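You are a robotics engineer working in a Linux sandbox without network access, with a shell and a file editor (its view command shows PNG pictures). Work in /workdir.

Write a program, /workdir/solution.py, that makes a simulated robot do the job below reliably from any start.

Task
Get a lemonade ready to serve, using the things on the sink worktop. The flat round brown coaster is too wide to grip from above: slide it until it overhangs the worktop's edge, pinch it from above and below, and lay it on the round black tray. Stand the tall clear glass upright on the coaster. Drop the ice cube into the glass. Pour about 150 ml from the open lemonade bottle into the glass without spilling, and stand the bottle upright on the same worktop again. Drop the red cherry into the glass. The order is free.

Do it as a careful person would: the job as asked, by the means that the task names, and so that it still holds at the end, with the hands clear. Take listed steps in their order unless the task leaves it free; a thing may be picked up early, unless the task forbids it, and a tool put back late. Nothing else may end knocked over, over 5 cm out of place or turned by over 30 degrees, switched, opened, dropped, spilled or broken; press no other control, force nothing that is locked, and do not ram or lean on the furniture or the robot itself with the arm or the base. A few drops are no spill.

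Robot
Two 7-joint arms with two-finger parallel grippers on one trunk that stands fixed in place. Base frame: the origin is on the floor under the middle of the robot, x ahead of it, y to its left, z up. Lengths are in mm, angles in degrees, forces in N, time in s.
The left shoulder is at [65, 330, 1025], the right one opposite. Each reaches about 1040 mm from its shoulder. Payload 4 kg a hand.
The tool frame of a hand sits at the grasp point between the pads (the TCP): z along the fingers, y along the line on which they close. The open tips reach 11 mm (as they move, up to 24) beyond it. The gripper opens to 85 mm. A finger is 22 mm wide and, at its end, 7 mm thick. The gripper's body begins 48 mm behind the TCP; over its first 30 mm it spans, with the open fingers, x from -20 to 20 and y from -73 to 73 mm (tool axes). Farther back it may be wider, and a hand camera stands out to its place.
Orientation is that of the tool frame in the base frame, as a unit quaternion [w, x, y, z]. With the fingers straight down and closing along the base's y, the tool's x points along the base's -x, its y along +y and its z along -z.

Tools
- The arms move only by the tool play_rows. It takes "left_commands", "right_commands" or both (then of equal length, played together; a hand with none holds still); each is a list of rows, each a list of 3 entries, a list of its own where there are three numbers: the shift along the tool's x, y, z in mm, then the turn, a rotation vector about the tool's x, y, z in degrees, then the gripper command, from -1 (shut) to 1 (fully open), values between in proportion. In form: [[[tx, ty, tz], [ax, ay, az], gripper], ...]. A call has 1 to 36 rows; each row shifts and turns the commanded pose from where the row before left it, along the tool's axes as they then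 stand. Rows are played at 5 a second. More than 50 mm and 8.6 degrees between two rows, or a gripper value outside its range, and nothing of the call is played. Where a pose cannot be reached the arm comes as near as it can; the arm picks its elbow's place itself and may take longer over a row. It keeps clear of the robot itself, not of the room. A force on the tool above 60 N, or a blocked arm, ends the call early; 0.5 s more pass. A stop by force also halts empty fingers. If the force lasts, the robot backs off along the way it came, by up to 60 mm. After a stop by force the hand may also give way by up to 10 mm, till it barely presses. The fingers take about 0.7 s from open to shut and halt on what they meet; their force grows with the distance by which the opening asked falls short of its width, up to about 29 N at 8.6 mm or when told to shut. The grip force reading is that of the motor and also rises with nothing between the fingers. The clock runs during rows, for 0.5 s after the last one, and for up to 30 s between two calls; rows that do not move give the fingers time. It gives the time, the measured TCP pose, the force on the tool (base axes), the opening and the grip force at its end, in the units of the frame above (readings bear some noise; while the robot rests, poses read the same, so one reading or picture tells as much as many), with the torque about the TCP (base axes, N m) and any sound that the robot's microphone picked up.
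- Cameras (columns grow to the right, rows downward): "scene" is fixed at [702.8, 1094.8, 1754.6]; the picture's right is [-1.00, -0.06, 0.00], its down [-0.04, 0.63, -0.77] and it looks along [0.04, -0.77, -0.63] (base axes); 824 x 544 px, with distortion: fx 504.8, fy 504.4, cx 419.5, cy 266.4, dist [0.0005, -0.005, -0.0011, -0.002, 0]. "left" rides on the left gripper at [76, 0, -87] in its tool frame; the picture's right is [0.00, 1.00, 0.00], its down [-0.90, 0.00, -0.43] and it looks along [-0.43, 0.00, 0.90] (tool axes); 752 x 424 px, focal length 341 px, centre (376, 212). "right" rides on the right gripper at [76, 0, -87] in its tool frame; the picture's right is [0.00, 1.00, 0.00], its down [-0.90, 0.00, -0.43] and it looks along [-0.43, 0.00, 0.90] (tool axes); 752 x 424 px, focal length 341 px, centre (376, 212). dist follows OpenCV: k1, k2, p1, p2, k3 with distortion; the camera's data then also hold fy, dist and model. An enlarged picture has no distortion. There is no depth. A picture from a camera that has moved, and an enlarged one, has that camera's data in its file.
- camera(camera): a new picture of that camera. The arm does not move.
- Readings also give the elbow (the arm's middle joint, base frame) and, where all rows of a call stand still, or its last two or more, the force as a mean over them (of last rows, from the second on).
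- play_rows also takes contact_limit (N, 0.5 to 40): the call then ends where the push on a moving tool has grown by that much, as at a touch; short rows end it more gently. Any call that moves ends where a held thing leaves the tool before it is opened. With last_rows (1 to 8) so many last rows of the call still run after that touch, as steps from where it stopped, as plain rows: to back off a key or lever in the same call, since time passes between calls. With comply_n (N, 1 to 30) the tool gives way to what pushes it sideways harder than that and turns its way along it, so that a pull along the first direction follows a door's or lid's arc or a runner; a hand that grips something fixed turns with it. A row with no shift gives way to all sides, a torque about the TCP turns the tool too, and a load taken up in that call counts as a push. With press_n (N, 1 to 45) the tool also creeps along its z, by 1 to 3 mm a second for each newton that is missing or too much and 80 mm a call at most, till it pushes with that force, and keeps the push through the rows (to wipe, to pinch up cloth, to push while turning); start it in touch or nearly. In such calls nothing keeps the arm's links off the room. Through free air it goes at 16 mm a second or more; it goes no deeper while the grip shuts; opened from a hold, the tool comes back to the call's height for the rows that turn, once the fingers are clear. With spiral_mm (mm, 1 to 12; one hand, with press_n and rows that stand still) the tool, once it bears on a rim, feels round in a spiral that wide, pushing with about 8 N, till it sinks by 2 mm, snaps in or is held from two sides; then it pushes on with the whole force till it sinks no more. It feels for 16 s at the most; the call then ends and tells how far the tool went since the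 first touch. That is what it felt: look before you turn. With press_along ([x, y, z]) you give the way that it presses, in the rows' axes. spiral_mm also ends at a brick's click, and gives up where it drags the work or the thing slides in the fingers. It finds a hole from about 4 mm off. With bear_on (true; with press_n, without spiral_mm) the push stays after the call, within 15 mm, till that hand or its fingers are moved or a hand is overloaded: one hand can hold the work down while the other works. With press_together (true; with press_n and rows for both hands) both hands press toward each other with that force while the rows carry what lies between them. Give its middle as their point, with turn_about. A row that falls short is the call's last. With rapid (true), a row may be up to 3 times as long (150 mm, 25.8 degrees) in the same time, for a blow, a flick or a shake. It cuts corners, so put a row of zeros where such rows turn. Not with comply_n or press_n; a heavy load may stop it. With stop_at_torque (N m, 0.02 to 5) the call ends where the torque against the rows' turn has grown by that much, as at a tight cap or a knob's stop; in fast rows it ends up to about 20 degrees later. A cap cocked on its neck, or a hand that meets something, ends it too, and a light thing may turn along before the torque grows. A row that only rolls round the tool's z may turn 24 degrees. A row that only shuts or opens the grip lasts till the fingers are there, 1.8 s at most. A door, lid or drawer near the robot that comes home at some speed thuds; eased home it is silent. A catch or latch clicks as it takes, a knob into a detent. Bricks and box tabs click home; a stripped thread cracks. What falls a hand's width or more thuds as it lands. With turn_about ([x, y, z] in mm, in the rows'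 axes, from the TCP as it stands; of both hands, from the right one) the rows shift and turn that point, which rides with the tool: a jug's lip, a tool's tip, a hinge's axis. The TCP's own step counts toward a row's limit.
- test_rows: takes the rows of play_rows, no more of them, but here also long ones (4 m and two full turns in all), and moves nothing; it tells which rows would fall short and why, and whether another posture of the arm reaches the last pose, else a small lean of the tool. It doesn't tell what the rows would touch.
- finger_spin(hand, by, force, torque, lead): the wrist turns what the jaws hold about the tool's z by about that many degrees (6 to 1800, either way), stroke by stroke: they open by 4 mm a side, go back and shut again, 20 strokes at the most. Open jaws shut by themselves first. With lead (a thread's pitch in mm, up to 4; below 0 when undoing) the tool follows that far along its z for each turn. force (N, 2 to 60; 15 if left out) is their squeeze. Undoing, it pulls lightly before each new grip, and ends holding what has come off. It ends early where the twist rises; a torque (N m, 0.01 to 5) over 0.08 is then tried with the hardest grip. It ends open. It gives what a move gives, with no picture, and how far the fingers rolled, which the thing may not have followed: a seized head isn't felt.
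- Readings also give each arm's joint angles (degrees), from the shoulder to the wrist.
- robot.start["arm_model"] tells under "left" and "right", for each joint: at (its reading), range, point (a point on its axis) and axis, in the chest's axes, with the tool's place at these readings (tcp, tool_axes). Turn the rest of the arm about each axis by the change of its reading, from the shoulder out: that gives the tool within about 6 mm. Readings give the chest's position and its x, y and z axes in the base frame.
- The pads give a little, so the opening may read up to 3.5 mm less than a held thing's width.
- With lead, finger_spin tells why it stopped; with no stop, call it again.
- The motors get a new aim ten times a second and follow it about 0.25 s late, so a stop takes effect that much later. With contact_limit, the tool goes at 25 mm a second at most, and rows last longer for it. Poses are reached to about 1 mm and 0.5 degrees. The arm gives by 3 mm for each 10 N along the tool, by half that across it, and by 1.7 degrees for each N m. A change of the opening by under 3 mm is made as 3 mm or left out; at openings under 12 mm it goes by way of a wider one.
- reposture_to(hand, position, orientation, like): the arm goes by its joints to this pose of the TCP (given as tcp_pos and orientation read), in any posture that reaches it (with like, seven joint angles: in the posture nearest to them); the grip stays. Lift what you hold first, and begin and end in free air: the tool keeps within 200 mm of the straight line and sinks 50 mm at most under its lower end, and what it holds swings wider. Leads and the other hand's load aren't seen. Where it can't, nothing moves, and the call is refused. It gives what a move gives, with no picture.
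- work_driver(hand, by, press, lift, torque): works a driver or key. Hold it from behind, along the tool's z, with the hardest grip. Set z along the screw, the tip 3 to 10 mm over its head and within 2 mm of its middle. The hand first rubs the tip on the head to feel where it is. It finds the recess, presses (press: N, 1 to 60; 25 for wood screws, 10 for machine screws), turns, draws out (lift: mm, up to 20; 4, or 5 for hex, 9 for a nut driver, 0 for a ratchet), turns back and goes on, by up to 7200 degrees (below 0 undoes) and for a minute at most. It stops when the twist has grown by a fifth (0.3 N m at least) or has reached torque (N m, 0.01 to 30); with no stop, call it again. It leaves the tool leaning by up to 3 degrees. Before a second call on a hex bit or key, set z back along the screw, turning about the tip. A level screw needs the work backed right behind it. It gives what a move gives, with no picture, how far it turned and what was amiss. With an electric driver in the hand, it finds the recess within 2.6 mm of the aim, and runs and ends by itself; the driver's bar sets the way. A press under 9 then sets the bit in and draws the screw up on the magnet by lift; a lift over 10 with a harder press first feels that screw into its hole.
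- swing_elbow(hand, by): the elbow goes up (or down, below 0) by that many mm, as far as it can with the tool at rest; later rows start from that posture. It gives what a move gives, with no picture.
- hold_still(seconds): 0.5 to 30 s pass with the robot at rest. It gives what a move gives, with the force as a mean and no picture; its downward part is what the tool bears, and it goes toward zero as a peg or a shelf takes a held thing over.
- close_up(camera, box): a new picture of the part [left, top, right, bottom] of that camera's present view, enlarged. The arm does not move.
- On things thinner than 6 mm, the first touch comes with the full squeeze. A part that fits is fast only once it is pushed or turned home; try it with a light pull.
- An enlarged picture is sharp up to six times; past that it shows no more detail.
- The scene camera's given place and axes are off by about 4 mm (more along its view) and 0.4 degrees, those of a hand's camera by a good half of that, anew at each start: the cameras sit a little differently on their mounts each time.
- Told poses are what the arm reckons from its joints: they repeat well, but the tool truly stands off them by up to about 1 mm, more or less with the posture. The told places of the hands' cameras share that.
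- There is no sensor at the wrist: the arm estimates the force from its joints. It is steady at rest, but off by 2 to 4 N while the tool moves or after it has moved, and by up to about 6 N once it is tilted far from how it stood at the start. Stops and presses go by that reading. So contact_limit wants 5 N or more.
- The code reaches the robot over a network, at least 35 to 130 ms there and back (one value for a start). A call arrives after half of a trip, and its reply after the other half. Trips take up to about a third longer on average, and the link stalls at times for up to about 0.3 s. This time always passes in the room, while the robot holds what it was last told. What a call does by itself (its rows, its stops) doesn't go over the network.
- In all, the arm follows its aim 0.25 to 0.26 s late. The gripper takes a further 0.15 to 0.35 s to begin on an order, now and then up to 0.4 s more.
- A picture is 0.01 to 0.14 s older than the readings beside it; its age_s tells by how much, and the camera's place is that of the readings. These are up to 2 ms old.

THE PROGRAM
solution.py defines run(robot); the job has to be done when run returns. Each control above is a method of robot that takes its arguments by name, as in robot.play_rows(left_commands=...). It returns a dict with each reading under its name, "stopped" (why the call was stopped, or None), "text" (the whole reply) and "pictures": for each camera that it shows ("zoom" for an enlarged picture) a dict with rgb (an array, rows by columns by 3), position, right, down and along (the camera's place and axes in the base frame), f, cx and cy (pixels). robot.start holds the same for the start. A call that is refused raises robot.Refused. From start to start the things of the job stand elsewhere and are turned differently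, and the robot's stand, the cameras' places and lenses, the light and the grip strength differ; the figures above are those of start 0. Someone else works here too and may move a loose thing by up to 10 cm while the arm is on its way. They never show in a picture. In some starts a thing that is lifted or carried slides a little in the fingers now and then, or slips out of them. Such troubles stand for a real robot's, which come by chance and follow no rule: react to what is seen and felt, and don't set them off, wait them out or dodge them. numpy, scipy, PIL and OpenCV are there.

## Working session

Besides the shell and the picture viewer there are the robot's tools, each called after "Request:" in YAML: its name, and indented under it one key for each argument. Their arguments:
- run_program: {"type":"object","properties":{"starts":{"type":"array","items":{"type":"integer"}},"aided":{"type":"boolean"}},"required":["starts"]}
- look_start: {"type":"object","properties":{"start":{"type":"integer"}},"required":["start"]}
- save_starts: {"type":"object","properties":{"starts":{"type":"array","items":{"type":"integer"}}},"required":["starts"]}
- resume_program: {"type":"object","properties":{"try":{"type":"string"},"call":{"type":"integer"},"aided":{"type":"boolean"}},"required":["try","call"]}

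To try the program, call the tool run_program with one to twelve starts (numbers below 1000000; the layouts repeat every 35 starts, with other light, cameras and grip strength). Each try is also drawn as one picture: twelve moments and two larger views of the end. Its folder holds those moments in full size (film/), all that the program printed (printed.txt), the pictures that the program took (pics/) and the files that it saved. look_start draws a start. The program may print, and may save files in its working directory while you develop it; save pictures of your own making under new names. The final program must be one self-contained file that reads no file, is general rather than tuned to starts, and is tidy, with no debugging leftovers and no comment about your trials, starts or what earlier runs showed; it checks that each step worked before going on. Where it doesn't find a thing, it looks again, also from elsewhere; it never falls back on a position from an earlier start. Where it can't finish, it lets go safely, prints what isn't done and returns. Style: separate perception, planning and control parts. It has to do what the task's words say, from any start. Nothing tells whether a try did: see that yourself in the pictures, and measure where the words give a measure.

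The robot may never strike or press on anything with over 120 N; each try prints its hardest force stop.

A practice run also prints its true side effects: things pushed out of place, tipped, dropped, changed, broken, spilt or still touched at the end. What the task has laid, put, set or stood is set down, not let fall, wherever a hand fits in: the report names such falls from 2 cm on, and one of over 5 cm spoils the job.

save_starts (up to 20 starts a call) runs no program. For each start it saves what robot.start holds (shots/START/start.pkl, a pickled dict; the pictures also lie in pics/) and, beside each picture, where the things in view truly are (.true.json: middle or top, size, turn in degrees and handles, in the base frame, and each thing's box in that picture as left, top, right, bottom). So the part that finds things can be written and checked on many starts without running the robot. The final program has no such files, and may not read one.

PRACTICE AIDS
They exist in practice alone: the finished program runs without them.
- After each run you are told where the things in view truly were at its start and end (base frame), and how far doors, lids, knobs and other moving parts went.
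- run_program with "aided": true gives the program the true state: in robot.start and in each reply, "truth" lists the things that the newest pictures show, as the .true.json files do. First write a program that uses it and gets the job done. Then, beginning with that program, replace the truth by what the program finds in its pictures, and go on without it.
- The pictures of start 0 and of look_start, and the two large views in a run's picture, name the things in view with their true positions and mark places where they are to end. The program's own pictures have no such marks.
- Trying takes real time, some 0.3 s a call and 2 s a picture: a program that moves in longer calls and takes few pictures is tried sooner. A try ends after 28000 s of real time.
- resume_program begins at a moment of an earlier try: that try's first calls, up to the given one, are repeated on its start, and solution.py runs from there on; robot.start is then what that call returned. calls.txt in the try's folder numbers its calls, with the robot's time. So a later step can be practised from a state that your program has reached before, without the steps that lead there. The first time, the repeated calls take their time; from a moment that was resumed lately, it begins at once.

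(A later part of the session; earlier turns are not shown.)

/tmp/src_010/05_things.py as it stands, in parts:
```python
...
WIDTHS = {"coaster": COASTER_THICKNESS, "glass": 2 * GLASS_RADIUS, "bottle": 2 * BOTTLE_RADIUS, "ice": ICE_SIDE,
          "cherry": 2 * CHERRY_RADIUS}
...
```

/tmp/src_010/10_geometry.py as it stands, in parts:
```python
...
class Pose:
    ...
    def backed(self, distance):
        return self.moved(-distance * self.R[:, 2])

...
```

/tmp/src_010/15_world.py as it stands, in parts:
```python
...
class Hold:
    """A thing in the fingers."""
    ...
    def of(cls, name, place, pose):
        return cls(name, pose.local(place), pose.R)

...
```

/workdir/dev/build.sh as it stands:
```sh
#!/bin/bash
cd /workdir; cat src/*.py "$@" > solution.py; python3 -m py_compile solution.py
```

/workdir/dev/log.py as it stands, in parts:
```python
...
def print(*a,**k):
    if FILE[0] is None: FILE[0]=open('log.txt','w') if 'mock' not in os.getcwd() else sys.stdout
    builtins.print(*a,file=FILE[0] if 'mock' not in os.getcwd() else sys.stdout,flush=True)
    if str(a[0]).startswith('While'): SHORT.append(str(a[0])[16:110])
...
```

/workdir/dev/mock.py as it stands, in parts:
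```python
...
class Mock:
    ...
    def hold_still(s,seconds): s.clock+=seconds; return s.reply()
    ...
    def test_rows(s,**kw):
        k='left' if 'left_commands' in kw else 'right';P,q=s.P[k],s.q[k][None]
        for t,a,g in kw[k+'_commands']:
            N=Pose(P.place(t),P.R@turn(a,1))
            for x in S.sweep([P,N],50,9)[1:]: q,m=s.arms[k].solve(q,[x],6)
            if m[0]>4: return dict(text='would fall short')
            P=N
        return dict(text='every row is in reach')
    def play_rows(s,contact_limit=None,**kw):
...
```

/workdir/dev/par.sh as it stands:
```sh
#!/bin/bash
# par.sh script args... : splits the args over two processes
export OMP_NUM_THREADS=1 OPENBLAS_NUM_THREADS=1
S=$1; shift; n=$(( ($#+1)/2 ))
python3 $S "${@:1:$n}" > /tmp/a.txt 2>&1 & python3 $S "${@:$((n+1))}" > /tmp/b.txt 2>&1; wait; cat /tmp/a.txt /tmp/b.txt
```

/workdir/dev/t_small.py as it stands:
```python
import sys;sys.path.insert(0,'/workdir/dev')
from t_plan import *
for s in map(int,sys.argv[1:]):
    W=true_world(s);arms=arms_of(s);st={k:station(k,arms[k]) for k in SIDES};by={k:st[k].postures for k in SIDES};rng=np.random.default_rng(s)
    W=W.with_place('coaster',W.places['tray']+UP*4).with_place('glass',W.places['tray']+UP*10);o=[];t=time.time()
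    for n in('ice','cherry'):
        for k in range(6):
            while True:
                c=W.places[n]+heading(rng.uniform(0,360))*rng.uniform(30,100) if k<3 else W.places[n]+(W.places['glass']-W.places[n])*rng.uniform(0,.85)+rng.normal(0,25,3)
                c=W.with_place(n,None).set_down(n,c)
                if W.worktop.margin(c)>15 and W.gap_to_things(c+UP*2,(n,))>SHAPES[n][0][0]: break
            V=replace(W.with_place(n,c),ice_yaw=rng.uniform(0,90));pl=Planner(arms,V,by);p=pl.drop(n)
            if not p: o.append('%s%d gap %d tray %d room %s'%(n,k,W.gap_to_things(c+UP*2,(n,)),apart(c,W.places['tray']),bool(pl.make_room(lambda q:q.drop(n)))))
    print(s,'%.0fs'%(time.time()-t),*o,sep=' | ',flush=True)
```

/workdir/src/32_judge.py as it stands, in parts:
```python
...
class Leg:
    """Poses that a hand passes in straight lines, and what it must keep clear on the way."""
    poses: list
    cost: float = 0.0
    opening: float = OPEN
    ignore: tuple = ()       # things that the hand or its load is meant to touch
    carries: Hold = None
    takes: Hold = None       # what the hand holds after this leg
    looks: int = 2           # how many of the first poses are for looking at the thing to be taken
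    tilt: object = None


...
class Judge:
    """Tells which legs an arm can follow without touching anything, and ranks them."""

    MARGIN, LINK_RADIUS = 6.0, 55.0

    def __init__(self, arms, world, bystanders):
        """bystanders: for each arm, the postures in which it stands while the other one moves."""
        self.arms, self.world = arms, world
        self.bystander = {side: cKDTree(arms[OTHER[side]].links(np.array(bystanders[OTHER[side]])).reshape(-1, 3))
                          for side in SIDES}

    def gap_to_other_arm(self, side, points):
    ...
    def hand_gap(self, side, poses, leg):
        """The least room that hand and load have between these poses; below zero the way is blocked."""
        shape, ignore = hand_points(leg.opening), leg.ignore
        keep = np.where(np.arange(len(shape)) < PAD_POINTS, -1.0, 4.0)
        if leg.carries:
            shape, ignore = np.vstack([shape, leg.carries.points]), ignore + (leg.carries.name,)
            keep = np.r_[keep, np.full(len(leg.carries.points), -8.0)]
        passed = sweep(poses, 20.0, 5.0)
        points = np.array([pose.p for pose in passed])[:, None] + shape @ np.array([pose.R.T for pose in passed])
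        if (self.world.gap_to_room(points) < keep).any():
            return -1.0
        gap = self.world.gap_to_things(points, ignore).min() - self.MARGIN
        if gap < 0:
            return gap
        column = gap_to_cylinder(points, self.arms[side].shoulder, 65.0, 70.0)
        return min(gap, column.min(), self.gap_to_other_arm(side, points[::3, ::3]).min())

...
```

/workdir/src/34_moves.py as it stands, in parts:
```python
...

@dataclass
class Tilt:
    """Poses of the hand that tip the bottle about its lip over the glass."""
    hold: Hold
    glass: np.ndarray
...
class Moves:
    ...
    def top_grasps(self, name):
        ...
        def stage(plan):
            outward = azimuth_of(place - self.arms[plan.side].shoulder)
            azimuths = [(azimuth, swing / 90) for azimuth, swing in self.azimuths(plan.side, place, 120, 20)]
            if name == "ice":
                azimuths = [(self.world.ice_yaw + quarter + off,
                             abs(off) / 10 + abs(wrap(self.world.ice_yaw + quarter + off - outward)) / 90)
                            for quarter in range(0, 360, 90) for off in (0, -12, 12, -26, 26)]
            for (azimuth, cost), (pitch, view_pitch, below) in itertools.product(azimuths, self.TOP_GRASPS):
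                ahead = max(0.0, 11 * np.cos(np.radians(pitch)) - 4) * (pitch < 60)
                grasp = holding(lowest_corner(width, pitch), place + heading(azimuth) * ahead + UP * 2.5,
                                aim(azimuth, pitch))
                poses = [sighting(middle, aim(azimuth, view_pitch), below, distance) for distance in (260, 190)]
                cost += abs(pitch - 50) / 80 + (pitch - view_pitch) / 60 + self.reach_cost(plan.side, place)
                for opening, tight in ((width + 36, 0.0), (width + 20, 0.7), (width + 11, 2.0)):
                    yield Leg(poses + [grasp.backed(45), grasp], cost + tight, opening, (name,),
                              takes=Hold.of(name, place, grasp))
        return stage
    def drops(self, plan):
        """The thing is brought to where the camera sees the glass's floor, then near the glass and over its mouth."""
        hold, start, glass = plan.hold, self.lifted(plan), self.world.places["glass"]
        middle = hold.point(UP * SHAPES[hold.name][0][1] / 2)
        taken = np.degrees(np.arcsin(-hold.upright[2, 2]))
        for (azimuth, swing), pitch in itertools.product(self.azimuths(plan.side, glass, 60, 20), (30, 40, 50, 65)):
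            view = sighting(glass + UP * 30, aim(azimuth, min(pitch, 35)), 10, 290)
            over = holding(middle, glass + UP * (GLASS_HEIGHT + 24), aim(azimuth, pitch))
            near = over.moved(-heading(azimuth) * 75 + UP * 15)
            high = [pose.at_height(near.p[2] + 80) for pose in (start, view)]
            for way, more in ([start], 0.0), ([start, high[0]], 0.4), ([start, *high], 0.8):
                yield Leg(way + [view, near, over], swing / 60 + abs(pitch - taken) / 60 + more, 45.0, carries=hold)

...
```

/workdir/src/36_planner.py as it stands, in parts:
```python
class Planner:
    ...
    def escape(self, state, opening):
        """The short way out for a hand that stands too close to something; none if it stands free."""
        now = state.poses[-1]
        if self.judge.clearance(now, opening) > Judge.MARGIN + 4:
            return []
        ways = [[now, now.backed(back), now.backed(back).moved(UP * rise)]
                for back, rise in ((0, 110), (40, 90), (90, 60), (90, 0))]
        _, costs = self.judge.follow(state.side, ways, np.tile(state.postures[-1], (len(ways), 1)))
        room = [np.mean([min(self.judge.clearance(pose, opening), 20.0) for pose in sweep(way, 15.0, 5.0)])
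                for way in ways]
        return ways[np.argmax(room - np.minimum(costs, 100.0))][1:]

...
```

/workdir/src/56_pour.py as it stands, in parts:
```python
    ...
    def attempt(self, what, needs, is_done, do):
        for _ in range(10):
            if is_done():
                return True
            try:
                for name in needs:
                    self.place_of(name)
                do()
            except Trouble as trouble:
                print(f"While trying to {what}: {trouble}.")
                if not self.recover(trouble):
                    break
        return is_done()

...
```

```bash
cd /workdir; python3 - <<'E'
import sys;sys.path.insert(0,'/workdir/dev');from ed import *
sub('32','''    tilt: object = None
''','''    margin: float = MARGIN
    tilt: object = None
''')
sub('32','''

@dataclass
class Leg:''','''

MARGIN = 6.0    # that the hand keeps from things


@dataclass
class Leg:''')
sub('32','    MARGIN, LINK_RADIUS = 6.0, 55.0','    LINK_RADIUS = 55.0')
sub('32','.min() - self.MARGIN','.min() - leg.margin')
sub('36','Judge.MARGIN','MARGIN')
sub('34','''                for opening, tight in ((width + 36, 0.0), (width + 20, 0.7), (width + 11, 2.0)):
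                    yield Leg(poses + [grasp.backed(45), grasp], cost + tight, opening, (name,),
                              takes=Hold.of(name, place, grasp))''','''                for room, margin, tight in ((36, MARGIN, 0.0), (20, MARGIN, 0.7), (11, 0.0, 2.5)):
                    yield Leg(poses + [grasp.backed(45), grasp], cost + tight, width + room, (name, "coaster"),
                              takes=Hold.of(name, place, grasp), margin=margin)''')
sub('34','''                yield Leg(way + [view, near, over], swing / 60 + abs(pitch - taken) / 60 + more, 45.0, carries=hold)''',
'''                yield Leg(way + [view, near, over], swing / 60 + abs(pitch - taken) / 60 + more, WIDTHS[hold.name],
                          ("coaster",), hold, margin=0.0 if more else MARGIN)''')
E
dev/build.sh; dev/par.sh dev/t_small.py 0 3 4 5 9 13 17 30
```

```text
0 | 26s | cherry3 gap 14 tray 189 room False
3 | 16s
4 | 38s
5 | 72s | ice4 gap 20 tray 140 room False
9 | 43s | cherry5 gap 16 tray 191 room False
13 | 31s
17 | 10s
30 | 52s | ice3 gap 18 tray 193 room False
```

Request:
run_program:
  starts: [0,3,5,8,13,26,32,15,21,29]
  aided: true

```text
start 0: the program ran to its end; ended at 773 s after 604 calls; force stops 0; side effects: none; picture: runs/012_start0/film.png
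truly, at the start (base frame, mm): coaster middle [642.0, -441.0, 913.0], turned 153.0 degrees; round tray middle [770.0, 50.0, 922.0], turned 180.0 degrees; tall glass middle [787.0, -449.0, 985.0], turned 128.0 degrees; ice cube middle [573.0, 356.0, 922.0], turned 114.0 degrees; lemonade bottle middle [766.0, 587.0, 1026.0], turned -25.0 degrees; right sink unit worktop top [838.0, 90.0, 910.0], turned -90.0 degrees; cocktail cherry middle [610.0, -130.0, 919.0], turned 180.0 degrees
truly, at the end (base frame, mm): coaster middle [773.0, 49.0, 917.0], turned 151.0 degrees; round tray middle [770.0, 50.0, 922.0], turned 180.0 degrees; tall glass middle [772.0, 49.0, 995.0], turned 151.0 degrees; ice cube middle [572.0, 357.0, 922.0], turned 142.0 degrees; lemonade bottle middle [764.0, 585.0, 1026.0], turned -25.0 degrees; right sink unit worktop top [838.0, 90.0, 910.0], turned -90.0 degrees; cocktail cherry middle [540.0, -142.0, 919.0], turned 65.0 degrees; spray bottle middle [1038.0, -110.0, 1045.0], turned -120.0 degrees; spray bottle trigger middle [1056.0, -78.0, 1135.0], turned to -0.0 degrees (shut 0.0, open 20.0)
truly, parts that move: spray bottle trigger turns from 0 (shut) to 20 (open) degrees: -0 at the start, -0 to -0 on the way, -0 at the end; sink unit cupboard door turns from 0 (shut) to 94 (open) degrees: 0 at the start, 0 to 0 on the way, 0 at the end
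UNDONE; ['drop the ice into the glass', 'drop the cherry into the glass']; ml 146; clock 773; drop the cherry into the glass: the glass is not in sight.; drop the cherry into the glass: the glass is not in sight.; drop the cherry into the glass: the glass is not in sight.; drop the cherry into the glass: the glass is not in sight.; drop the cherry into the glass: the glass is not in sight.;             ~^^^^^^^^^^^^
  File "solution.py", line 2202, in _
    s=old(picture,pose,hold,sideways);CUR['neck']='neck %.2f %s'%(s.score,np.round(s.place))
  File "solution.py", line 809, in find_neck
    bottle = picture.in_frame(Pose(pose.place(hold.foot), pose.R @ hold.upright.T))
                                              ^^^^^^^^^
AttributeError: 'NoneType' object has no attribute 'foot'

start 3: the program ran to its end; ended at 540 s after 424 calls; force stops 0; side effects: none; picture: runs/012_start3/film.png
truly, at the start (base frame, mm): coaster middle [534.0, -479.0, 913.0], turned 0.0 degrees; round tray middle [720.0, -50.0, 922.0], turned 180.0 degrees; tall glass middle [802.0, -306.0, 985.0], turned -15.0 degrees; ice cube middle [642.0, 280.0, 922.0], turned 47.0 degrees; lemonade bottle middle [792.0, 380.0, 1026.0], turned 156.0 degrees; right sink unit worktop top [788.0, -10.0, 910.0], turned -90.0 degrees; cocktail cherry middle [560.0, -230.0, 919.0], turned 180.0 degrees
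truly, at the end (base frame, mm): coaster middle [735.0, -30.0, 917.0], turned -16.0 degrees; round tray middle [720.0, -50.0, 922.0], turned 180.0 degrees; tall glass middle [730.0, -24.0, 995.0], turned -3.0 degrees; lemonade bottle middle [791.0, 380.0, 1026.0], turned 158.0 degrees; right sink unit worktop top [788.0, -10.0, 910.0], turned -90.0 degrees; cocktail cherry middle [554.0, -331.0, 919.0], turned -156.0 degrees; lid middle [850.0, 300.0, 918.0], turned 180.0 degrees; washing-up liquid middle [998.0, 90.0, 1022.0], turned -100.0 degrees
truly, parts that move: spray bottle trigger turns from 0 (shut) to 20 (open) degrees: -0 at the start, -0 to -0 on the way, -0 at the end; sink unit cupboard door turns from 0 (shut) to 94 (open) degrees: 0 at the start, 0 to 0 on the way, 0 at the end
UNDONE; ['drop the cherry into the glass']; ml 145; clock 540; drop the cherry into the glass: the glass is not in sight.; drop the cherry into the glass: the glass is not in sight.; drop the cherry into the glass: the glass is not in sight.; drop the cherry into the glass: the glass is not in sight.; drop the cherry into the glass: the glass is not in sight.; drop the cherry into the glass: the glass is not in sight.

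start 5: the program ran to its end; ended at 697 s after 518 calls; force stops 0; side effects: none; picture: runs/012_start5/film.png
truly, at the start (base frame, mm): coaster middle [624.0, -229.0, 913.0], turned 148.0 degrees; round tray middle [720.0, 50.0, 922.0], turned 180.0 degrees; tall glass middle [810.0, -311.0, 985.0], turned -133.0 degrees; ice cube middle [782.0, 284.0, 922.0], turned -84.0 degrees; lemonade bottle middle [518.0, 434.0, 1026.0], turned 46.0 degrees; right sink unit worktop top [788.0, 91.0, 910.0], turned -90.0 degrees; cocktail cherry middle [560.0, -130.0, 919.0], turned -180.0 degrees; lid middle [850.0, 400.0, 918.0], turned -180.0 degrees
truly, at the end (base frame, mm): coaster middle [800.0, 33.0, 917.0], turned 141.0 degrees; round tray middle [720.0, 50.0, 922.0], turned -180.0 degrees; tall glass middle [800.0, 33.0, 995.0], turned -98.0 degrees; ice cube middle [783.0, 283.0, 922.0], turned -54.0 degrees; lemonade bottle middle [519.0, 437.0, 1026.0], turned 58.0 degrees; cocktail cherry middle [560.0, -131.0, 919.0], turned 179.0 degrees; lid middle [850.0, 400.0, 918.0], turned -180.0 degrees
truly, parts that move: sink unit cupboard door turns from 0 (shut) to 94 (open) degrees: 0 at the start, 0 to 0 on the way, 0 at the end; spray bottle trigger turns from 0 (shut) to 20 (open) degrees: -0 at the start, -0 to -0 on the way, -0 at the end
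UNDONE; ['drop the ice into the glass', 'drop the cherry into the glass']; ml 151; clock 697; drop the cherry into the glass: the glass is not in sight.; drop the cherry into the glass: the glass is not in sight.; drop the cherry into the glass: the glass is not in sight.; drop the cherry into the glass: the glass is not in sight.; drop the cherry into the glass: the glass is not in sight.; drop the cherry into the glass: the glass is not in sight.

start 8: the program ran to its end; ended at 722 s after 558 calls; force stops 0; side effects: none; picture: runs/012_start8/film.png
truly, at the start (base frame, mm): coaster middle [647.0, -214.0, 913.0], turned 81.0 degrees; round tray middle [720.0, 50.0, 922.0], turned 180.0 degrees; tall glass middle [959.0, -305.0, 985.0], turned -76.0 degrees; ice cube middle [805.0, 387.0, 922.0], turned -161.0 degrees; lemonade bottle middle [582.0, 434.0, 1026.0], turned -144.0 degrees; right sink unit worktop top [788.0, 90.0, 910.0], turned -90.0 degrees; cocktail cherry middle [560.0, -130.0, 919.0], turned 180.0 degrees
truly, at the end (base frame, mm): coaster middle [720.0, 47.0, 917.0], turned 142.0 degrees; round tray middle [720.0, 50.0, 922.0], turned 180.0 degrees; tall glass middle [720.0, 48.0, 995.0], turned -48.0 degrees; ice cube middle [807.0, 387.0, 922.0], turned -156.0 degrees; lemonade bottle middle [585.0, 434.0, 1026.0], turned -134.0 degrees; right sink unit worktop top [788.0, 90.0, 910.0], turned -90.0 degrees; cocktail cherry middle [529.0, -65.0, 919.0], turned 162.0 degrees; lid middle [850.0, 400.0, 918.0], turned 180.0 degrees
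truly, parts that move: spray bottle trigger turns from 0 (shut) to 20 (open) degrees: -0 at the start, -0 to -0 on the way, -0 at the end; sink unit cupboard door turns from 0 (shut) to 94 (open) degrees: 0 at the start, 0 to 0 on the way, 0 at the end
UNDONE; ['drop the ice into the glass', 'drop the cherry into the glass']; ml 137; clock 722; drop the cherry into the glass: the glass is not in sight.; drop the cherry into the glass: the glass is not in sight.; drop the cherry into the glass: the glass is not in sight.; drop the cherry into the glass: the glass is not in sight.; drop the cherry into the glass: the glass is not in sight.; drop the cherry into the glass: the glass is not in sight.

start 13: the program ran to its end; ended at 684 s after 523 calls; force stops 0; side effects: none; picture: runs/012_start13/film.png
truly, at the start (base frame, mm): coaster middle [544.0, -241.0, 913.0], turned 95.0 degrees; round tray middle [720.0, 150.0, 922.0], turned 180.0 degrees; tall glass middle [969.0, -220.0, 985.0], turned -112.0 degrees; ice cube middle [629.0, 459.0, 922.0], turned -143.0 degrees; lemonade bottle middle [692.0, 570.0, 1026.0], turned -146.0 degrees; right sink unit worktop top [788.0, 190.0, 910.0], turned -90.0 degrees; cocktail cherry middle [560.0, -30.0, 919.0], turned 180.0 degrees
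truly, at the end (base frame, mm): coaster middle [722.0, 148.0, 917.0], turned 91.0 degrees; round tray middle [720.0, 150.0, 922.0], turned 180.0 degrees; tall glass middle [722.0, 147.0, 995.0], turned -123.0 degrees; ice cube middle [630.0, 459.0, 922.0], turned -168.0 degrees; lemonade bottle middle [693.0, 569.0, 1026.0], turned -136.0 degrees; right sink unit worktop top [788.0, 190.0, 910.0], turned -90.0 degrees; cocktail cherry middle [561.0, -30.0, 919.0], turned 177.0 degrees; lid middle [850.0, 500.0, 918.0], turned 180.0 degrees
truly, parts that move: spray bottle trigger turns from 0 (shut) to 20 (open) degrees: -0 at the start, -0 to -0 on the way, -0 at the end; sink unit cupboard door turns from 0 (shut) to 94 (open) degrees: 0 at the start, 0 to 0 on the way, 0 at the end
UNDONE; ['drop the ice into the glass', 'drop the cherry into the glass']; ml 137; clock 684; drop the cherry into the glass: the glass is not in sight.; drop the cherry into the glass: the glass is not in sight.; drop the cherry into the glass: the glass is not in sight.; drop the cherry into the glass: the glass is not in sight.; drop the cherry into the glass: the glass is not in sight.; drop the cherry into the glass: the glass is not in sight.

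start 26: the program ran to its end; ended at 493 s after 311 calls; force stops 0; side effects: tray was pushed out of place; picture: runs/012_start26/film.png
truly, at the start (base frame, mm): coaster middle [407.0, -810.0, 913.0], turned -140.0 degrees; round tray middle [580.0, -509.0, 922.0], turned 135.0 degrees; tall glass middle [355.0, -950.0, 985.0], turned -44.0 degrees; ice cube middle [607.0, -235.0, 922.0], turned 102.0 degrees; lemonade bottle middle [800.0, -316.0, 1026.0], turned -103.0 degrees; right sink unit worktop top [657.0, -528.0, 910.0], turned -135.0 degrees; cocktail cherry middle [339.0, -523.0, 919.0], turned 135.0 degrees
truly, at the end (base frame, mm): coaster middle [336.0, -694.0, 917.0], turned -105.0 degrees; round tray middle [378.0, -676.0, 922.0], turned 137.0 degrees; tall glass middle [336.0, -692.0, 995.0], turned 40.0 degrees; ice cube middle [607.0, -235.0, 922.0], turned 102.0 degrees; lemonade bottle middle [800.0, -318.0, 1026.0], turned -103.0 degrees; right sink unit worktop top [657.0, -528.0, 910.0], turned -135.0 degrees; cocktail cherry middle [339.0, -685.0, 943.0], turned 58.0 degrees; lid middle [919.0, -354.0, 918.0], turned 135.0 degrees; washing-up liquid middle [876.0, -606.0, 1022.0], turned -145.0 degrees
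truly, parts that move: spray bottle trigger turns from 0 (shut) to 20 (open) degrees: -0 at the start, -0 to -0 on the way, -0 at the end; sink unit cupboard door turns from 0 (shut) to 94 (open) degrees: 0 at the start, 0 to 0 on the way, 0 at the end
UNDONE; ['stand the glass on the coaster', 'drop the ice into the glass', 'pour the lemonade']; ml 0; clock 493; pour the lemonade: the bottle cannot be tipped over the glass.; pour the lemonade: the bottle cannot be tipped over the glass.; pour the lemonade: the bottle cannot be tipped over the glass.; pour the lemonade: the bottle cannot be tipped over the glass.; pour the lemonade: the bottle cannot be tipped over the glass.; pour the lemonade: the bottle cannot be tipped over the glass.

start 32: the program ran to its end; ended at 722 s after 515 calls; force stops 0; side effects: none; picture: runs/012_start32/film.png
truly, at the start (base frame, mm): coaster middle [620.0, -307.0, 913.0], turned 135.0 degrees; round tray middle [720.0, 50.0, 922.0], turned 180.0 degrees; tall glass middle [636.0, -449.0, 985.0], turned 151.0 degrees; ice cube middle [522.0, 352.0, 922.0], turned -121.0 degrees; lemonade bottle middle [807.0, 551.0, 1026.0], turned -133.0 degrees; right sink unit worktop top [788.0, 90.0, 910.0], turned -90.0 degrees; cocktail cherry middle [560.0, -130.0, 919.0], turned 180.0 degrees; lid middle [850.0, 400.0, 918.0], turned 180.0 degrees
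truly, at the end (base frame, mm): coaster middle [721.0, 51.0, 917.0], turned 130.0 degrees; round tray middle [720.0, 50.0, 922.0], turned 180.0 degrees; tall glass middle [723.0, 50.0, 995.0], turned 147.0 degrees; ice cube middle [523.0, 352.0, 922.0], turned -127.0 degrees; lemonade bottle middle [810.0, 549.0, 1026.0], turned -113.0 degrees; right sink unit worktop top [788.0, 90.0, 910.0], turned -90.0 degrees; cocktail cherry middle [560.0, -129.0, 919.0], turned 163.0 degrees; lid middle [850.0, 400.0, 918.0], turned 180.0 degrees; washing-up liquid middle [998.0, 190.0, 1022.0], turned -100.0 degrees
truly, parts that move: spray bottle trigger turns from 0 (shut) to 20 (open) degrees: -0 at the start, -0 to -0 on the way, -0 at the end; sink unit cupboard door turns from 0 (shut) to 94 (open) degrees: 0 at the start, 0 to 0 on the way, 0 at the end; tap lever turns from 0 (shut) to 40 (open) degrees: -0 at the start, -0 to -0 on the way, -0 at the end
UNDONE; ['drop the ice into the glass', 'drop the cherry into the glass']; ml 147; clock 721; drop the cherry into the glass: the glass is not in sight.; drop the cherry into the glass: the glass is not in sight.; drop the cherry into the glass: the glass is not in sight.; drop the cherry into the glass: the glass is not in sight.; drop the cherry into the glass: the glass is not in sight.; drop the cherry into the glass: the glass is not in sight.

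start 15: the program ran to its end; ended at 751 s after 536 calls; force stops 0; side effects: none; picture: runs/012_start15/film.png
truly, at the start (base frame, mm): coaster middle [711.0, -321.0, 913.0], turned -13.0 degrees; round tray middle [720.0, 0.0, 922.0], turned 180.0 degrees; tall glass middle [841.0, -427.0, 985.0], turned -36.0 degrees; ice cube middle [594.0, 306.0, 922.0], turned 107.0 degrees; lemonade bottle middle [521.0, 373.0, 1026.0], turned -96.0 degrees; right sink unit worktop top [788.0, 40.0, 910.0], turned -90.0 degrees; cocktail cherry middle [560.0, -180.0, 919.0], turned 180.0 degrees
truly, at the end (base frame, mm): coaster middle [709.0, 6.0, 917.0], turned -20.0 degrees; round tray middle [708.0, -1.0, 922.0], turned 177.0 degrees; tall glass middle [709.0, 9.0, 995.0], turned -5.0 degrees; ice cube middle [592.0, 306.0, 922.0], turned 90.0 degrees; lemonade bottle middle [524.0, 374.0, 1026.0], turned -97.0 degrees; cocktail cherry middle [575.0, -52.0, 923.0], turned 129.0 degrees
truly, parts that move: spray bottle trigger turns from 0 (shut) to 20 (open) degrees: -0 at the start, -0 to -0 on the way, -0 at the end; sink unit cupboard door turns from 0 (shut) to 94 (open) degrees: 0 at the start, 0 to 0 on the way, 0 at the end
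UNDONE; ['drop the ice into the glass', 'drop the cherry into the glass']; ml 141; clock 751; drop the cherry into the glass: the glass is not in sight.; drop the cherry into the glass: the glass is not in sight.; drop the cherry into the glass: the glass is not in sight.; drop the cherry into the glass: the glass is not in sight.; drop the cherry into the glass: the glass is not in sight.; drop the cherry into the glass: the glass is not in sight.

start 21: the program ran to its end; ended at 560 s after 415 calls; force stops 0; side effects: cherry broken; picture: runs/012_start21/film.png
truly, at the start (base frame, mm): coaster middle [621.0, -270.0, 913.0], turned -93.0 degrees; round tray middle [720.0, 50.0, 922.0], turned 180.0 degrees; tall glass middle [806.0, -328.0, 985.0], turned -97.0 degrees; ice cube middle [569.0, 324.0, 922.0], turned -161.0 degrees; lemonade bottle middle [719.0, 519.0, 1026.0], turned -140.0 degrees; right sink unit worktop top [788.0, 90.0, 910.0], turned -90.0 degrees; cocktail cherry middle [560.0, -130.0, 919.0], turned 180.0 degrees
truly, at the end (base frame, mm): coaster middle [724.0, 48.0, 917.0], turned -104.0 degrees; round tray middle [720.0, 50.0, 922.0], turned 180.0 degrees; tall glass middle [721.0, 49.0, 995.0], turned -53.0 degrees; ice cube middle [570.0, 324.0, 922.0], turned -91.0 degrees; lemonade bottle middle [719.0, 520.0, 1026.0], turned -120.0 degrees; right sink unit worktop top [788.0, 90.0, 910.0], turned -90.0 degrees; cocktail cherry middle [566.0, -137.0, 919.0], turned -179.0 degrees; lid middle [850.0, 400.0, 918.0], turned 180.0 degrees
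truly, parts that move: spray bottle trigger turns from 0 (shut) to 20 (open) degrees: -0 at the start, -0 to -0 on the way, -0 at the end; sink unit cupboard door turns from 0 (shut) to 94 (open) degrees: 0 at the start, 0 to 0 on the way, 0 at the end
UNDONE; ['drop the ice into the glass', 'drop the cherry into the glass', 'pour the lemonade']; ml 0; clock 560; pour the lemonade: no way was found to watch the glass.; pour the lemonade: no way was found to watch the glass.; pour the lemonade: no way was found to watch the glass.; pour the lemonade: no way was found to watch the glass.; pour the lemonade: no way was found to watch the glass.; pour the lemonade: no way was found to watch the glass.

start 29: the program ran to its end; ended at 673 s after 517 calls; force stops 0; side effects: none; picture: runs/012_start29/film.png
truly, at the start (base frame, mm): coaster middle [635.0, -285.0, 913.0], turned 19.0 degrees; round tray middle [720.0, 100.0, 922.0], turned 180.0 degrees; tall glass middle [855.0, -259.0, 985.0], turned -81.0 degrees; ice cube middle [686.0, 351.0, 922.0], turned 6.0 degrees; lemonade bottle middle [535.0, 403.0, 1026.0], turned -11.0 degrees; right sink unit worktop top [788.0, 140.0, 910.0], turned -90.0 degrees; cocktail cherry middle [560.0, -80.0, 919.0], turned 180.0 degrees
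truly, at the end (base frame, mm): coaster middle [718.0, 98.0, 917.0], turned 20.0 degrees; round tray middle [720.0, 100.0, 922.0], turned 180.0 degrees; tall glass middle [717.0, 96.0, 995.0], turned -52.0 degrees; ice cube middle [686.0, 351.0, 922.0], turned -88.0 degrees; lemonade bottle middle [536.0, 402.0, 1026.0], turned -17.0 degrees; right sink unit worktop top [788.0, 140.0, 910.0], turned -90.0 degrees; cocktail cherry middle [559.0, -78.0, 919.0], turned 161.0 degrees
truly, parts that move: spray bottle trigger turns from 0 (shut) to 20 (open) degrees: -0 at the start, -0 to -0 on the way, -0 at the end; sink unit cupboard door turns from 0 (shut) to 94 (open) degrees: 0 at the start, 0 to 0 on the way, 0 at the end
UNDONE; ['drop the ice into the glass', 'drop the cherry into the glass']; ml 137; clock 673; drop the cherry into the glass: the glass is not in sight.; drop the cherry into the glass: the glass is not in sight.; drop the cherry into the glass: the glass is not in sight.; drop the cherry into the glass: the glass is not in sight.; drop the cherry into the glass: the glass is not in sight.; drop the cherry into the glass: the glass is not in sight.
```

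```bash
cd /workdir; awk '{if($2>m)m=$2}END{print "max mem",m}' /tmp/mon.txt; for r in runs/012_*; do echo ${r#runs/012_} $(grep "look.*drop:glass" $r/log.txt | head -4 | awk '{print $2":"$4"/"$5}') '|' $(grep "^While" $r/log.txt | sed 's/While trying to //; s/ the / /g' | cut -c1-75 | uniq -c | grep -v "glass is not in sight" | tr -s ' ' | tr '\n' ';'); done
```

```text
start0 152:0.26/0.23 156:0.27/0.23 160:0.29/0.23 164:0.28/0.23 | 1 drop cherry into glass: right hand was stopped: stopped in row 15 (right ha;
start13 56:0.27/0.22 60:0.29/0.22 64:0.28/0.22 68:0.28/0.22 |
start15 56:0.28/0.23 60:0.26/0.23 64:0.28/0.27 68:0.27/0.24 | 1 drop cherry into glass: right hand was stopped: its load is gone.; 1 drop cherry into glass: right hand was stopped: stopped in row 9 (right han;
start21 56:0.28/0.25 60:0.28/0.26 64:0.27/0.22 68:0.28/0.27 | 1 drop cherry into glass: fingers shut to 23 mm and did not hold cherry.; 1 drop cherry into glass: fingers shut to 17 mm and did not hold cherry.; 8 drop cherry into glass: fingers shut to 18 mm and did not hold cherry.; 10 pour lemonade: no way was found to watch glass.;
start26 64:0.34/0.26 68:0.34/0.26 72:0.34/0.26 76:0.34/0.26 | 1 lay coaster on tray: right hand was stopped: stopped in row 10 (right hand); 10 drop ice into glass: no way was found to take ice.; 1 pour lemonade: left hand was stopped: stopped in row 14 (left hand): arm wa; 1 pour lemonade: glass is not where it was.; 1 pour lemonade: left hand was stopped: stopped in row 10 (left hand): arm wa; 7 pour lemonade: bottle cannot be tipped over glass.;
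start29 56:0.28/0.26 60:0.27/0.26 64:0.27/0.26 68:0.27/0.27 |
start3 56:0.40/0.25 59:0.70/0.30 61:0.34/0.25 81:0.33/0.28 | 1 lay coaster on tray: right hand was stopped: stopped in row 15 (right hand); 1 drop cherry into glass: right hand was stopped: stopped in row 5 (right han; 1 drop cherry into glass: fingers shut to 17 mm and did not hold cherry.; 1 drop cherry into glass: cherry or something near it is not where it was.;
start32 58:0.32/0.25 62:0.28/0.22 66:0.32/0.30 70:0.30/0.22 | 1 drop ice into glass: ice or something near it is not where it was.;
start5 56:0.26/0.20 60:0.26/0.21 64:0.26/0.21 68:0.27/0.21 | 1 lay coaster on tray: left hand was stopped: its load is gone.; 1 drop cherry into glass: fingers shut to 18 mm and did not hold cherry.;
start8 72:0.28/0.21 76:0.29/0.23 80:0.29/0.21 84:0.29/0.23 | 4 lay coaster on tray: tray is not in sight.; 1 drop cherry into glass: fingers shut to 17 mm and did not hold cherry.; 1 drop cherry into glass: cherry or something near it is not where it was.;awk: fatal: cannot open file `/tmp/mon.txt' for reading: No such file or directory
```

```bash
cd /workdir; python3 dev/ds.py 012_start13 3 .6 56 57 58 59 | tail -1; cp dev/v.png /tmp/a.png; python3 dev/ds.py 012_start3 3 .6 56 58 59 60 61 63; python3 -c "
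import cv2,numpy as np
a=cv2.imread('/tmp/a.png');b=cv2.imread('/workdir/dev/v.png');cv2.imwrite('/workdir/dev/v.png',np.vstack([a[:a.shape[0]//2],b]))"
```

```text
(no output)
```

View /workdir/dev/v.png

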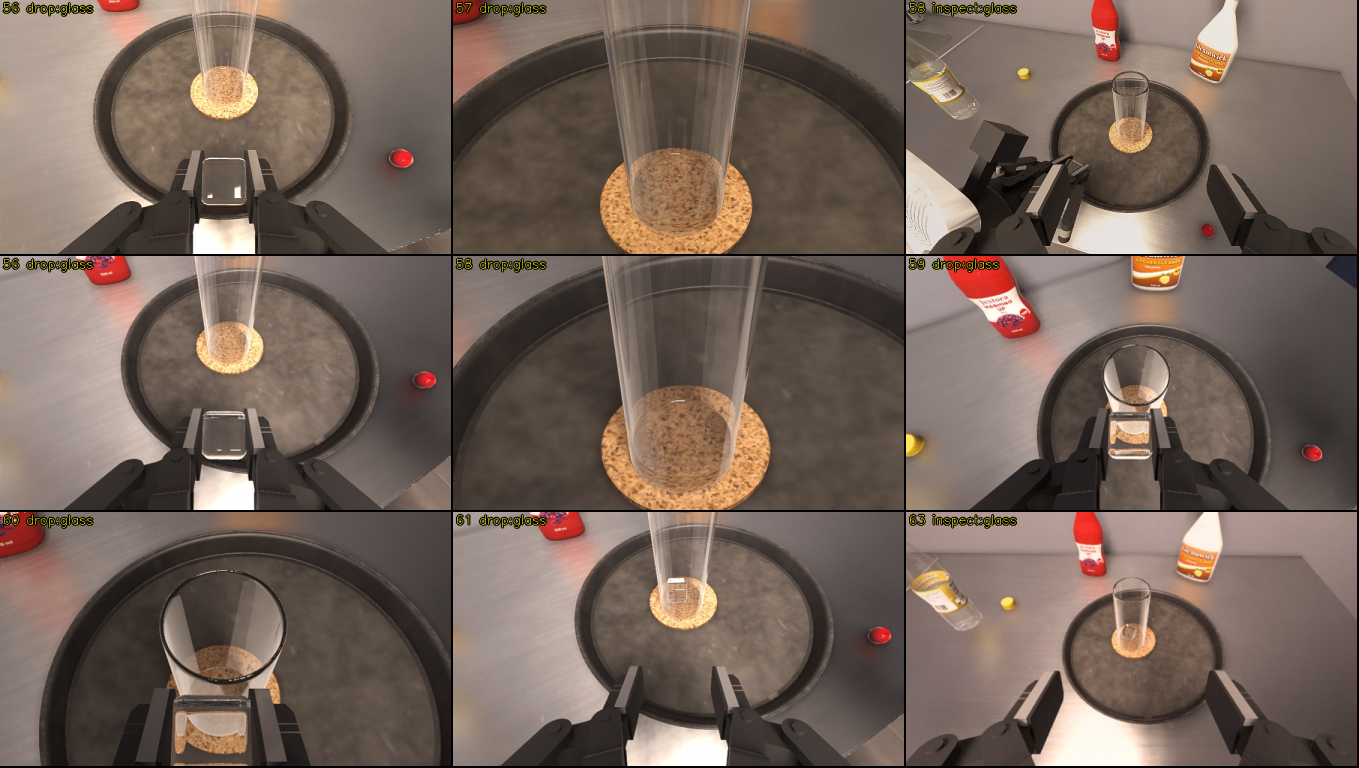

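```bash
cd /workdir; cat > dev/lg.sh <<'E'
#!/bin/bash
# lg.sh RUN START PATTERN BEFORE AFTER [nth]
grep -v " pic " /workdir/runs/$1_start$2/log.txt | sed 's/^ *[0-9]*r *[0-9.]* *//; s/ q \[[^]]*\]//; s/\.0\b//g; s/, /,/g; s/  */ /g; s/While trying to//' | grep -E -B${4:-6} -A${5:-2} -m${6:-1} "$3" | cut -c1-${W:-200}
E
dev/lg.sh 012 26 "lay the coaster.*stopped" 8 14; echo; dev/lg.sh 012 3 "lay the coaster.*stopped" 4 4; echo;  dev/lg.sh 012 5 "lay the coaster.*stopped" 4 4
```

```text
151.9 r play 5 [76,-574,1032] F [-2,-4,2] w 50.3 0 
 look 35 approach:coaster 0.79 0.23 err [-1,1,0]
154.8 r play 9 [103,-578,912] F [-2,-4,2] w 49.9 0 
156.8 r play 7 [120,-579,912] F [-2,-1,2] w 49.9 0.1 
158.3 r play 1 [120,-579,912] F [-2,0,2] w 5.9 34.2 
165 r play 29 [553,-522,1174] F [0,-2,1] w 5.9 34.2 coaster[3,6,-4] t40 
 look 37 lay_coaster:tray 0.74 0.36 err [1,3,0]
168 r play 16 [552,-522,1060] F [1,-1,0] w 0 26.4 coaster[-56,-24,-106] t0 stopped in row 10 (right hand): the held thing left the tool; the commanded pose is now the measured one ['stopped in row 10 
 lay the coaster on the tray: the right hand was stopped: stopped in row 10 (right hand): the held thing left the tool; the commanded pose is now the measured one.
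169.4 r play 1 [552,-522,1060] F [1,-2,0] w 30.8 0 
173.7 r play 9 [480,-393,1001] F [1,-4,2] w 85 0 
176 r play 6 [536,-387,1006] F [2,-4,1] w 85 0 
 inspect 41 coaster [ 591. -503. 914.] True 0.78 0.28 [1,1,0]
183.7 r play 23 [297,-824,1070] F [1,-4,3] w 85 0.1 
 look 43 approach:glass 0.80 0.24 err [1,0,0]
185.4 r play 3 [320,-876,1045] F [-3,-3,1] w 85 0 
 look 45 approach:glass 0.85 0.30 err [1,0,0]
186.9 r play 2 [330,-896,1035] F [0,-4,3] w 85 0.1 
 look 47 approach:glass 0.85 0.26 err [1,0,0]
188 r play 1 [338,-914,1026] F [-1,-5,2] w 85 0.1 
 look 49 approach:glass 0.83 0.27 err [0,0,0]
189.2 r play 1 [345,-932,1016] F [0,-4,2] w 85 0.1 
 look 51 approach:glass 0.75 0.33 err [0,0,0]

129.3 r play 1 [445,-508,913] F [1,1,0] w 6 35.9 
137.1 r play 32 [696,-59,1169] F [0,0,0] w 6 36 coaster[0,1,-3] t40 
 look 31 lay_coaster:tray 0.71 0.41 err [1,4,0]
141.1 r play 16 [696,-60,1000] F [-1,0,1] w 0 27.5 coaster[1,14,-47] t0 stopped in row 15 (right hand): the held thing left the tool; the commanded pose is now the measured one ['stopped in row 15 (ri
 lay the coaster on the tray: the right hand was stopped: stopped in row 15 (right hand): the held thing left the tool; the commanded pose is now the measured one.
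142.5 r play 1 [696,-60,999] F [0,0,1] w 30.8 0.1 
148 r play 22 [595,-45,1006] F [1,3,0] w 85.2 0 
 inspect 33 coaster [732. -45. 914.] True 0.73 0.29 [0,1,0]
152.2 r play 6 [595,-45,1269] F [-2,1,0] w 85.2 0 

147.4 l play 9 [431,-215,913] F [0,2,-2] w 50.5 0.2 
149.4 l play 7 [446,-218,914] F [0,3,-1] w 50.5 0 
151.6 l play 1 [446,-218,913] F [0,3,-1] w 6 28.6 
156.7 l play 21 [700,60,1049] F [-1,0,-1] w 0 21.9 coaster[61,-11,-90] t8 
 lay the coaster on the tray: the left hand was stopped: its load is gone.
 truth: coaster [795,35,928] -> [800,33,917] tilt 0
157.8 l play 1 [699,61,1048] F [0,0,-2] w 30.8 0.1 
161.6 l play 14 [595,47,1007] F [2,2,-3] w 85.2 0.1 
167.1 l play 19 [705,131,1006] F [0,1,0] w 85.2 0.1 
```

```bash
cd /workdir; W=170 dev/lg.sh 012 26 "truth: tray" 12 5; echo; W=170 dev/lg.sh 012 15 "truth: tray" 5 2; echo;  W=150 dev/lg.sh 012 21 "fingers shut" 6 10;
```

```text
448.1 l play 2 [753,-274,1043] F [0,1,0] w 85 0.1 
 look 109 approach:bottle 0.62 0.38 err [2,-1,0]
449.6 l play 2 [769,-289,1011] F [1,2,1] w 85 0 
 look 111 approach:bottle 0.58 0.36 err [2,-1,0]
451.6 l play 1 [785,-303,1010] F [0,1,0] w 85 0 
 look 113 approach:bottle 0.57 0.36 err [2,-1,0]
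453 l play 2 [802,-318,1010] F [0,2,-1] w 85 0 
455.6 l play 1 [802,-318,1010] F [1,2,-1] w 58.1 35.3 
463.1 r repo 0 [345,-591,1270] F [0,-2,0] w 85 0.2 bottle[-1,2,0] t0 
464.6 r play 4 [343,-590,1114] F [0,-4,4] w 85 0.1 bottle[-1,2,0] t0 
 look 115 pour:glass 0.63 0.25 err [-4,0,0]
 truth: coaster [536,-526,917] -> [428,-615,917] tilt 0
 truth: tray [580,-509,922] -> [470,-598,922] tilt 0
 truth: glass [537,-525,995] -> [428,-614,995] tilt 0
 truth: cherry [539,-518,943] -> [431,-607,943] tilt 100
469.1 l play 14 [632,-473,1025] F [1,2,-4] w 58.1 34.8 bottle[-1,2,0] t2 stopped in row 14 (left hand): the arm was blocked; the commanded pose is now the measured one ['
 pour the lemonade: the left hand was stopped: stopped in row 14 (left hand): the arm was blocked; the commanded pose is now the measured one.
470.1 r play 1 [343,-590,1114] F [0,-3,3] w 85 0.1 bottle[-1,2,1] t2 

 inspect 150 glass [720. 10. 920.] True 0.74 0.52 [-2,2,0]
601.4 l play 16 [290,659,1270] F [0,0,0] w 85.1 0 cherry[2,0,0] t172 ['head pan,tilt: [3.4,45]']
609.6 r play 36 [563,-71,956] F [2,2,3] w 19.1 3.3 cherry[2,0,0] t171 ['head pan,tilt: [3.4,45]']
611.5 r play 18 [563,-70,947] F [2,2,2] w 19.1 3.7 cherry[3,0,0] t161 stopped in row 7 (right hand): the force on the tool changed by as much as was asked; the commanded 
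 truth: coaster [718,5,917] -> [709,6,917] tilt 0
 truth: tray [717,-2,922] -> [708,-1,922] tilt 0
 truth: glass [718,8,995] -> [709,9,995] tilt 0
 truth: cherry [573,-66,931] -> [575,-51,923] tilt 180

364.8 r play 3 [477,-206,958] F [-2,2,2] w 56 0.1 
 look 100 approach:cherry 0.77 0.04 err [2,2,0]
366.5 r play 4 [538,-151,973] F [-2,0,2] w 56 0 
370.6 r play 18 [559,-132,938] F [-1,1,1] w 56 0.1 
373.5 r play 1 [559,-132,938] F [-1,1,1] w 23.2 0 
374.9 r play 1 [559,-132,938] F [-1,1,1] w 56.3 0.1 
 drop the cherry into the glass: the fingers shut to 23 mm and did not hold the cherry.
378.3 r play 8 [516,-170,1067] F [-2,4,1] w 56.3 0.1 
380.4 r play 3 [447,-233,1015] F [-2,1,-1] w 56.3 0 
 look 102 approach:cherry 0.77 0.03 err [1,1,0]
382.1 r play 3 [477,-206,958] F [-2,1,2] w 56.3 0.1 
 look 104 approach:cherry 0.76 0.04 err [2,1,0]
383.7 r play 4 [538,-152,972] F [-1,2,2] w 56.3 0 
387.9 r play 18 [560,-133,938] F [-2,2,0] w 56.3 0.1 
389.3 r play 1 [560,-133,938] F [-2,2,1] w 17.1 0.1 
390.6 r play 1 [560,-133,938] F [-2,2,1] w 56.3 0 
 drop the cherry into the glass: the fingers shut to 17 mm and did not hold the cherry.
```

```bash
cd /workdir; for s in 0 3 5 8 13 15 21 26 29 32; do echo $s $(grep -E "play  1 .* w (1[0-9]|2[0-3])\.[0-9] " runs/012_start$s/log.txt | sed -E 's/.*\] w ([0-9.]+) ([0-9.]+).*/\1:\2/' | head -14); done; W=130 dev/lg.sh 012 5 "fingers shut" 4 0; grep -n "^ *[0-9]* .*play_rows" runs/012_start21/calls.txt | awk '$2>365 && $2<376' | cut -c1-200 | head -4; grep -B3 -m1 "row 14 (left" runs/012_start26/log.txt | head -0; grep -E "l play.*(bottle|w 58)" runs/012_start26/log.txt | head -3 | cut -c1-130
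```

```text
0 18.8:3.8 19.3:3.9
3 19.2:4.9 17.2:0.1 18.9:4.7 18.9:4.3 18.9:4.2 18.9:4.3 18.9:4.0
5 17.5:0.2 19.2:4.7 19.2:4.4 19.2:4.5 19.2:4.5 19.2:4.8 19.2:4.9 19.2:4.4
8 17.2:0.1 19.2:6.3
13 19.1:3.8
15 18.4:2.1 19.1:3.7 20.0:4.7
21 23.2:0.0 17.1:0.1 17.7:1.3 17.7:0.3 18.0:0.8 18.0:0.1 18.0:0.1 18.0:0.1 17.7:0.1 17.7:0.1
26 19.1:4.8 18.7:4.9 18.7:5.1 18.7:4.5 18.7:5.7 18.7:4.9
29 19.3:5.2 19.3:5.6 19.3:6.1 19.3:5.9 19.3:5.8 19.3:6.2 19.3:5.4 19.3:5.6
32 19.2:4.5
423.2 l play 4 [532,-121,976] F [1,1,-2] w 56.5 0.1 
427.5 l play 18 [559,-131,941] F [0,2,0] w 56.5 0 
428.9 l play 1 [559,-131,942] F [0,2,0] w 17.5 0.2 
430.2 l play 1 [559,-131,941] F [1,2,0] w 56.5 0 
 drop the cherry into the glass: the fingers shut to 18 mm and did not hold the cherry.
264:264 366.5 s play_rows
265:265 370.6 s play_rows
266:266 373.5 s play_rows
267:267 374.9 s play_rows
  781r  2.7  455.6 l play  1 [802, -318, 1010] F [1, 2, -1] w 58.1 35.3 q [41, 71, 1, 47, 0, -28, -1]   
  801r  5.1  469.1 l play 14 [632, -473, 1025] F [1, 2, -4] w 58.1 34.8 q [47, 70, -13, 45, 23, -21, -9] bottle[-1, 2, 0] t2 stopp
  817r  5.0  475.9 l play 10 [531, -544, 1011] F [2, 2, -3] w 58.1 35.2 q [72, 73, 23, 42, -34, -19, 11] bottle[-2, 1, 1] t3 stopp
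```

```bash
cd /workdir; python3 dev/ds.py 012_start21 3 .5 101 103 105 107; cp dev/v.png /tmp/a.png; python3 dev/ds.py 012_start26 3 .5 115 117 119; python3 -c "
import cv2,numpy as np
a=cv2.imread('/tmp/a.png');b=cv2.imread('/workdir/dev/v.png');cv2.imwrite('/workdir/dev/v.png',np.vstack([a[:a.shape[0]//2],b]))"; tail -5 runs/012_start26/calls.txt | cut -c1-150
```

```text
307 481.2 s test_rows
308 486.0 s play_rows
309 490.5 s play_rows
310 491.8 s play_rows
311 493.2 s play_rows
```

View /workdir/dev/v.png

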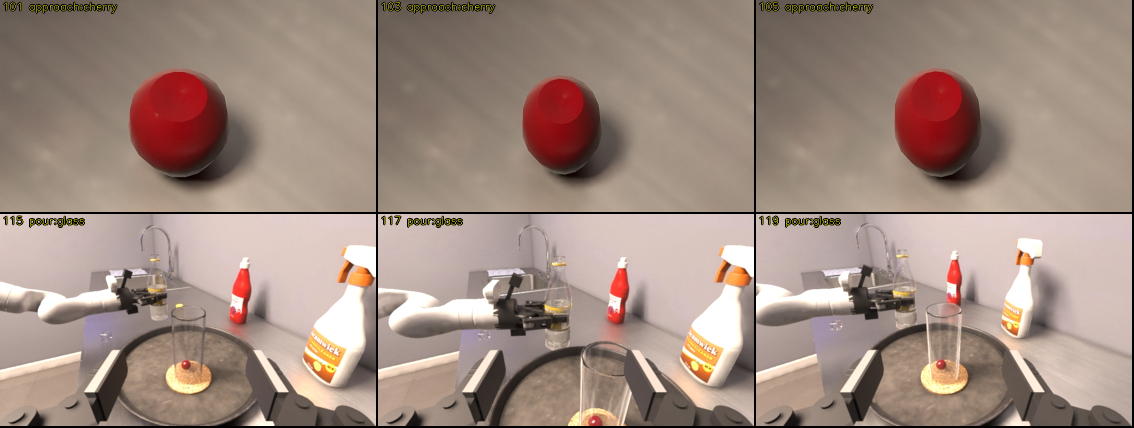

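```bash
cd /workdir; grep -E " (455.6|463.1|464.6|469.1) s" runs/012_start26/calls.txt; cat > solution.py <<'E'
import numpy as np
from scipy.spatial.transform import Rotation
def run(robot):
    s=robot.start
    def show(t,r,k):
        print(t,r['clock'],np.round(r[k+'_tcp_pos']).tolist(),np.round(r[k+'_wrist_force']).tolist(),'w',r[k+'_gripper_width'],r[k+'_finger_force'],np.round(r[k+'_joint angles']).tolist() if k=='left' else '',(r.get('stopped') or '')[:60],[l[:150] for l in r['text'].split('\n') if not l.startswith(('left_','right_','chest','clock','stops so far','head'))] if k=='left' else '')
    if s['left_gripper_width']<70:
        w,x,y,z=s['left_orientation'];R=Rotation.from_quat([x,y,z,w]).as_matrix()
        def go(d,n):
            rows=[[(R.T@np.array(d)/n).tolist(),[0,0,0],-1]]*n
            print(robot.test_rows(left_commands=rows)['text'][:120]);show('go',robot.play_rows(left_commands=rows),'left')
        go([0,0,66],3);show('still',robot.hold_still(seconds=2),'left')
        go([-30,-27,0],2);go([-30,-27,0],2)
    else:
        g=lambda w:[[0,0,0],[0,0,0],2*w/85-1]
        for k in range(4):
            show('close',robot.play_rows(right_commands=[g(17.5)]),'right')
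            for j in range(2): show('  still',robot.hold_still(seconds=.5),'right')
            show('open',robot.play_rows(right_commands=[g(56)]),'right')
E
```

```text
285 455.6 s play_rows
286 463.1 s reposture_to
287 464.6 s play_rows
288 464.6 s test_rows
292 469.1 s play_rows
```

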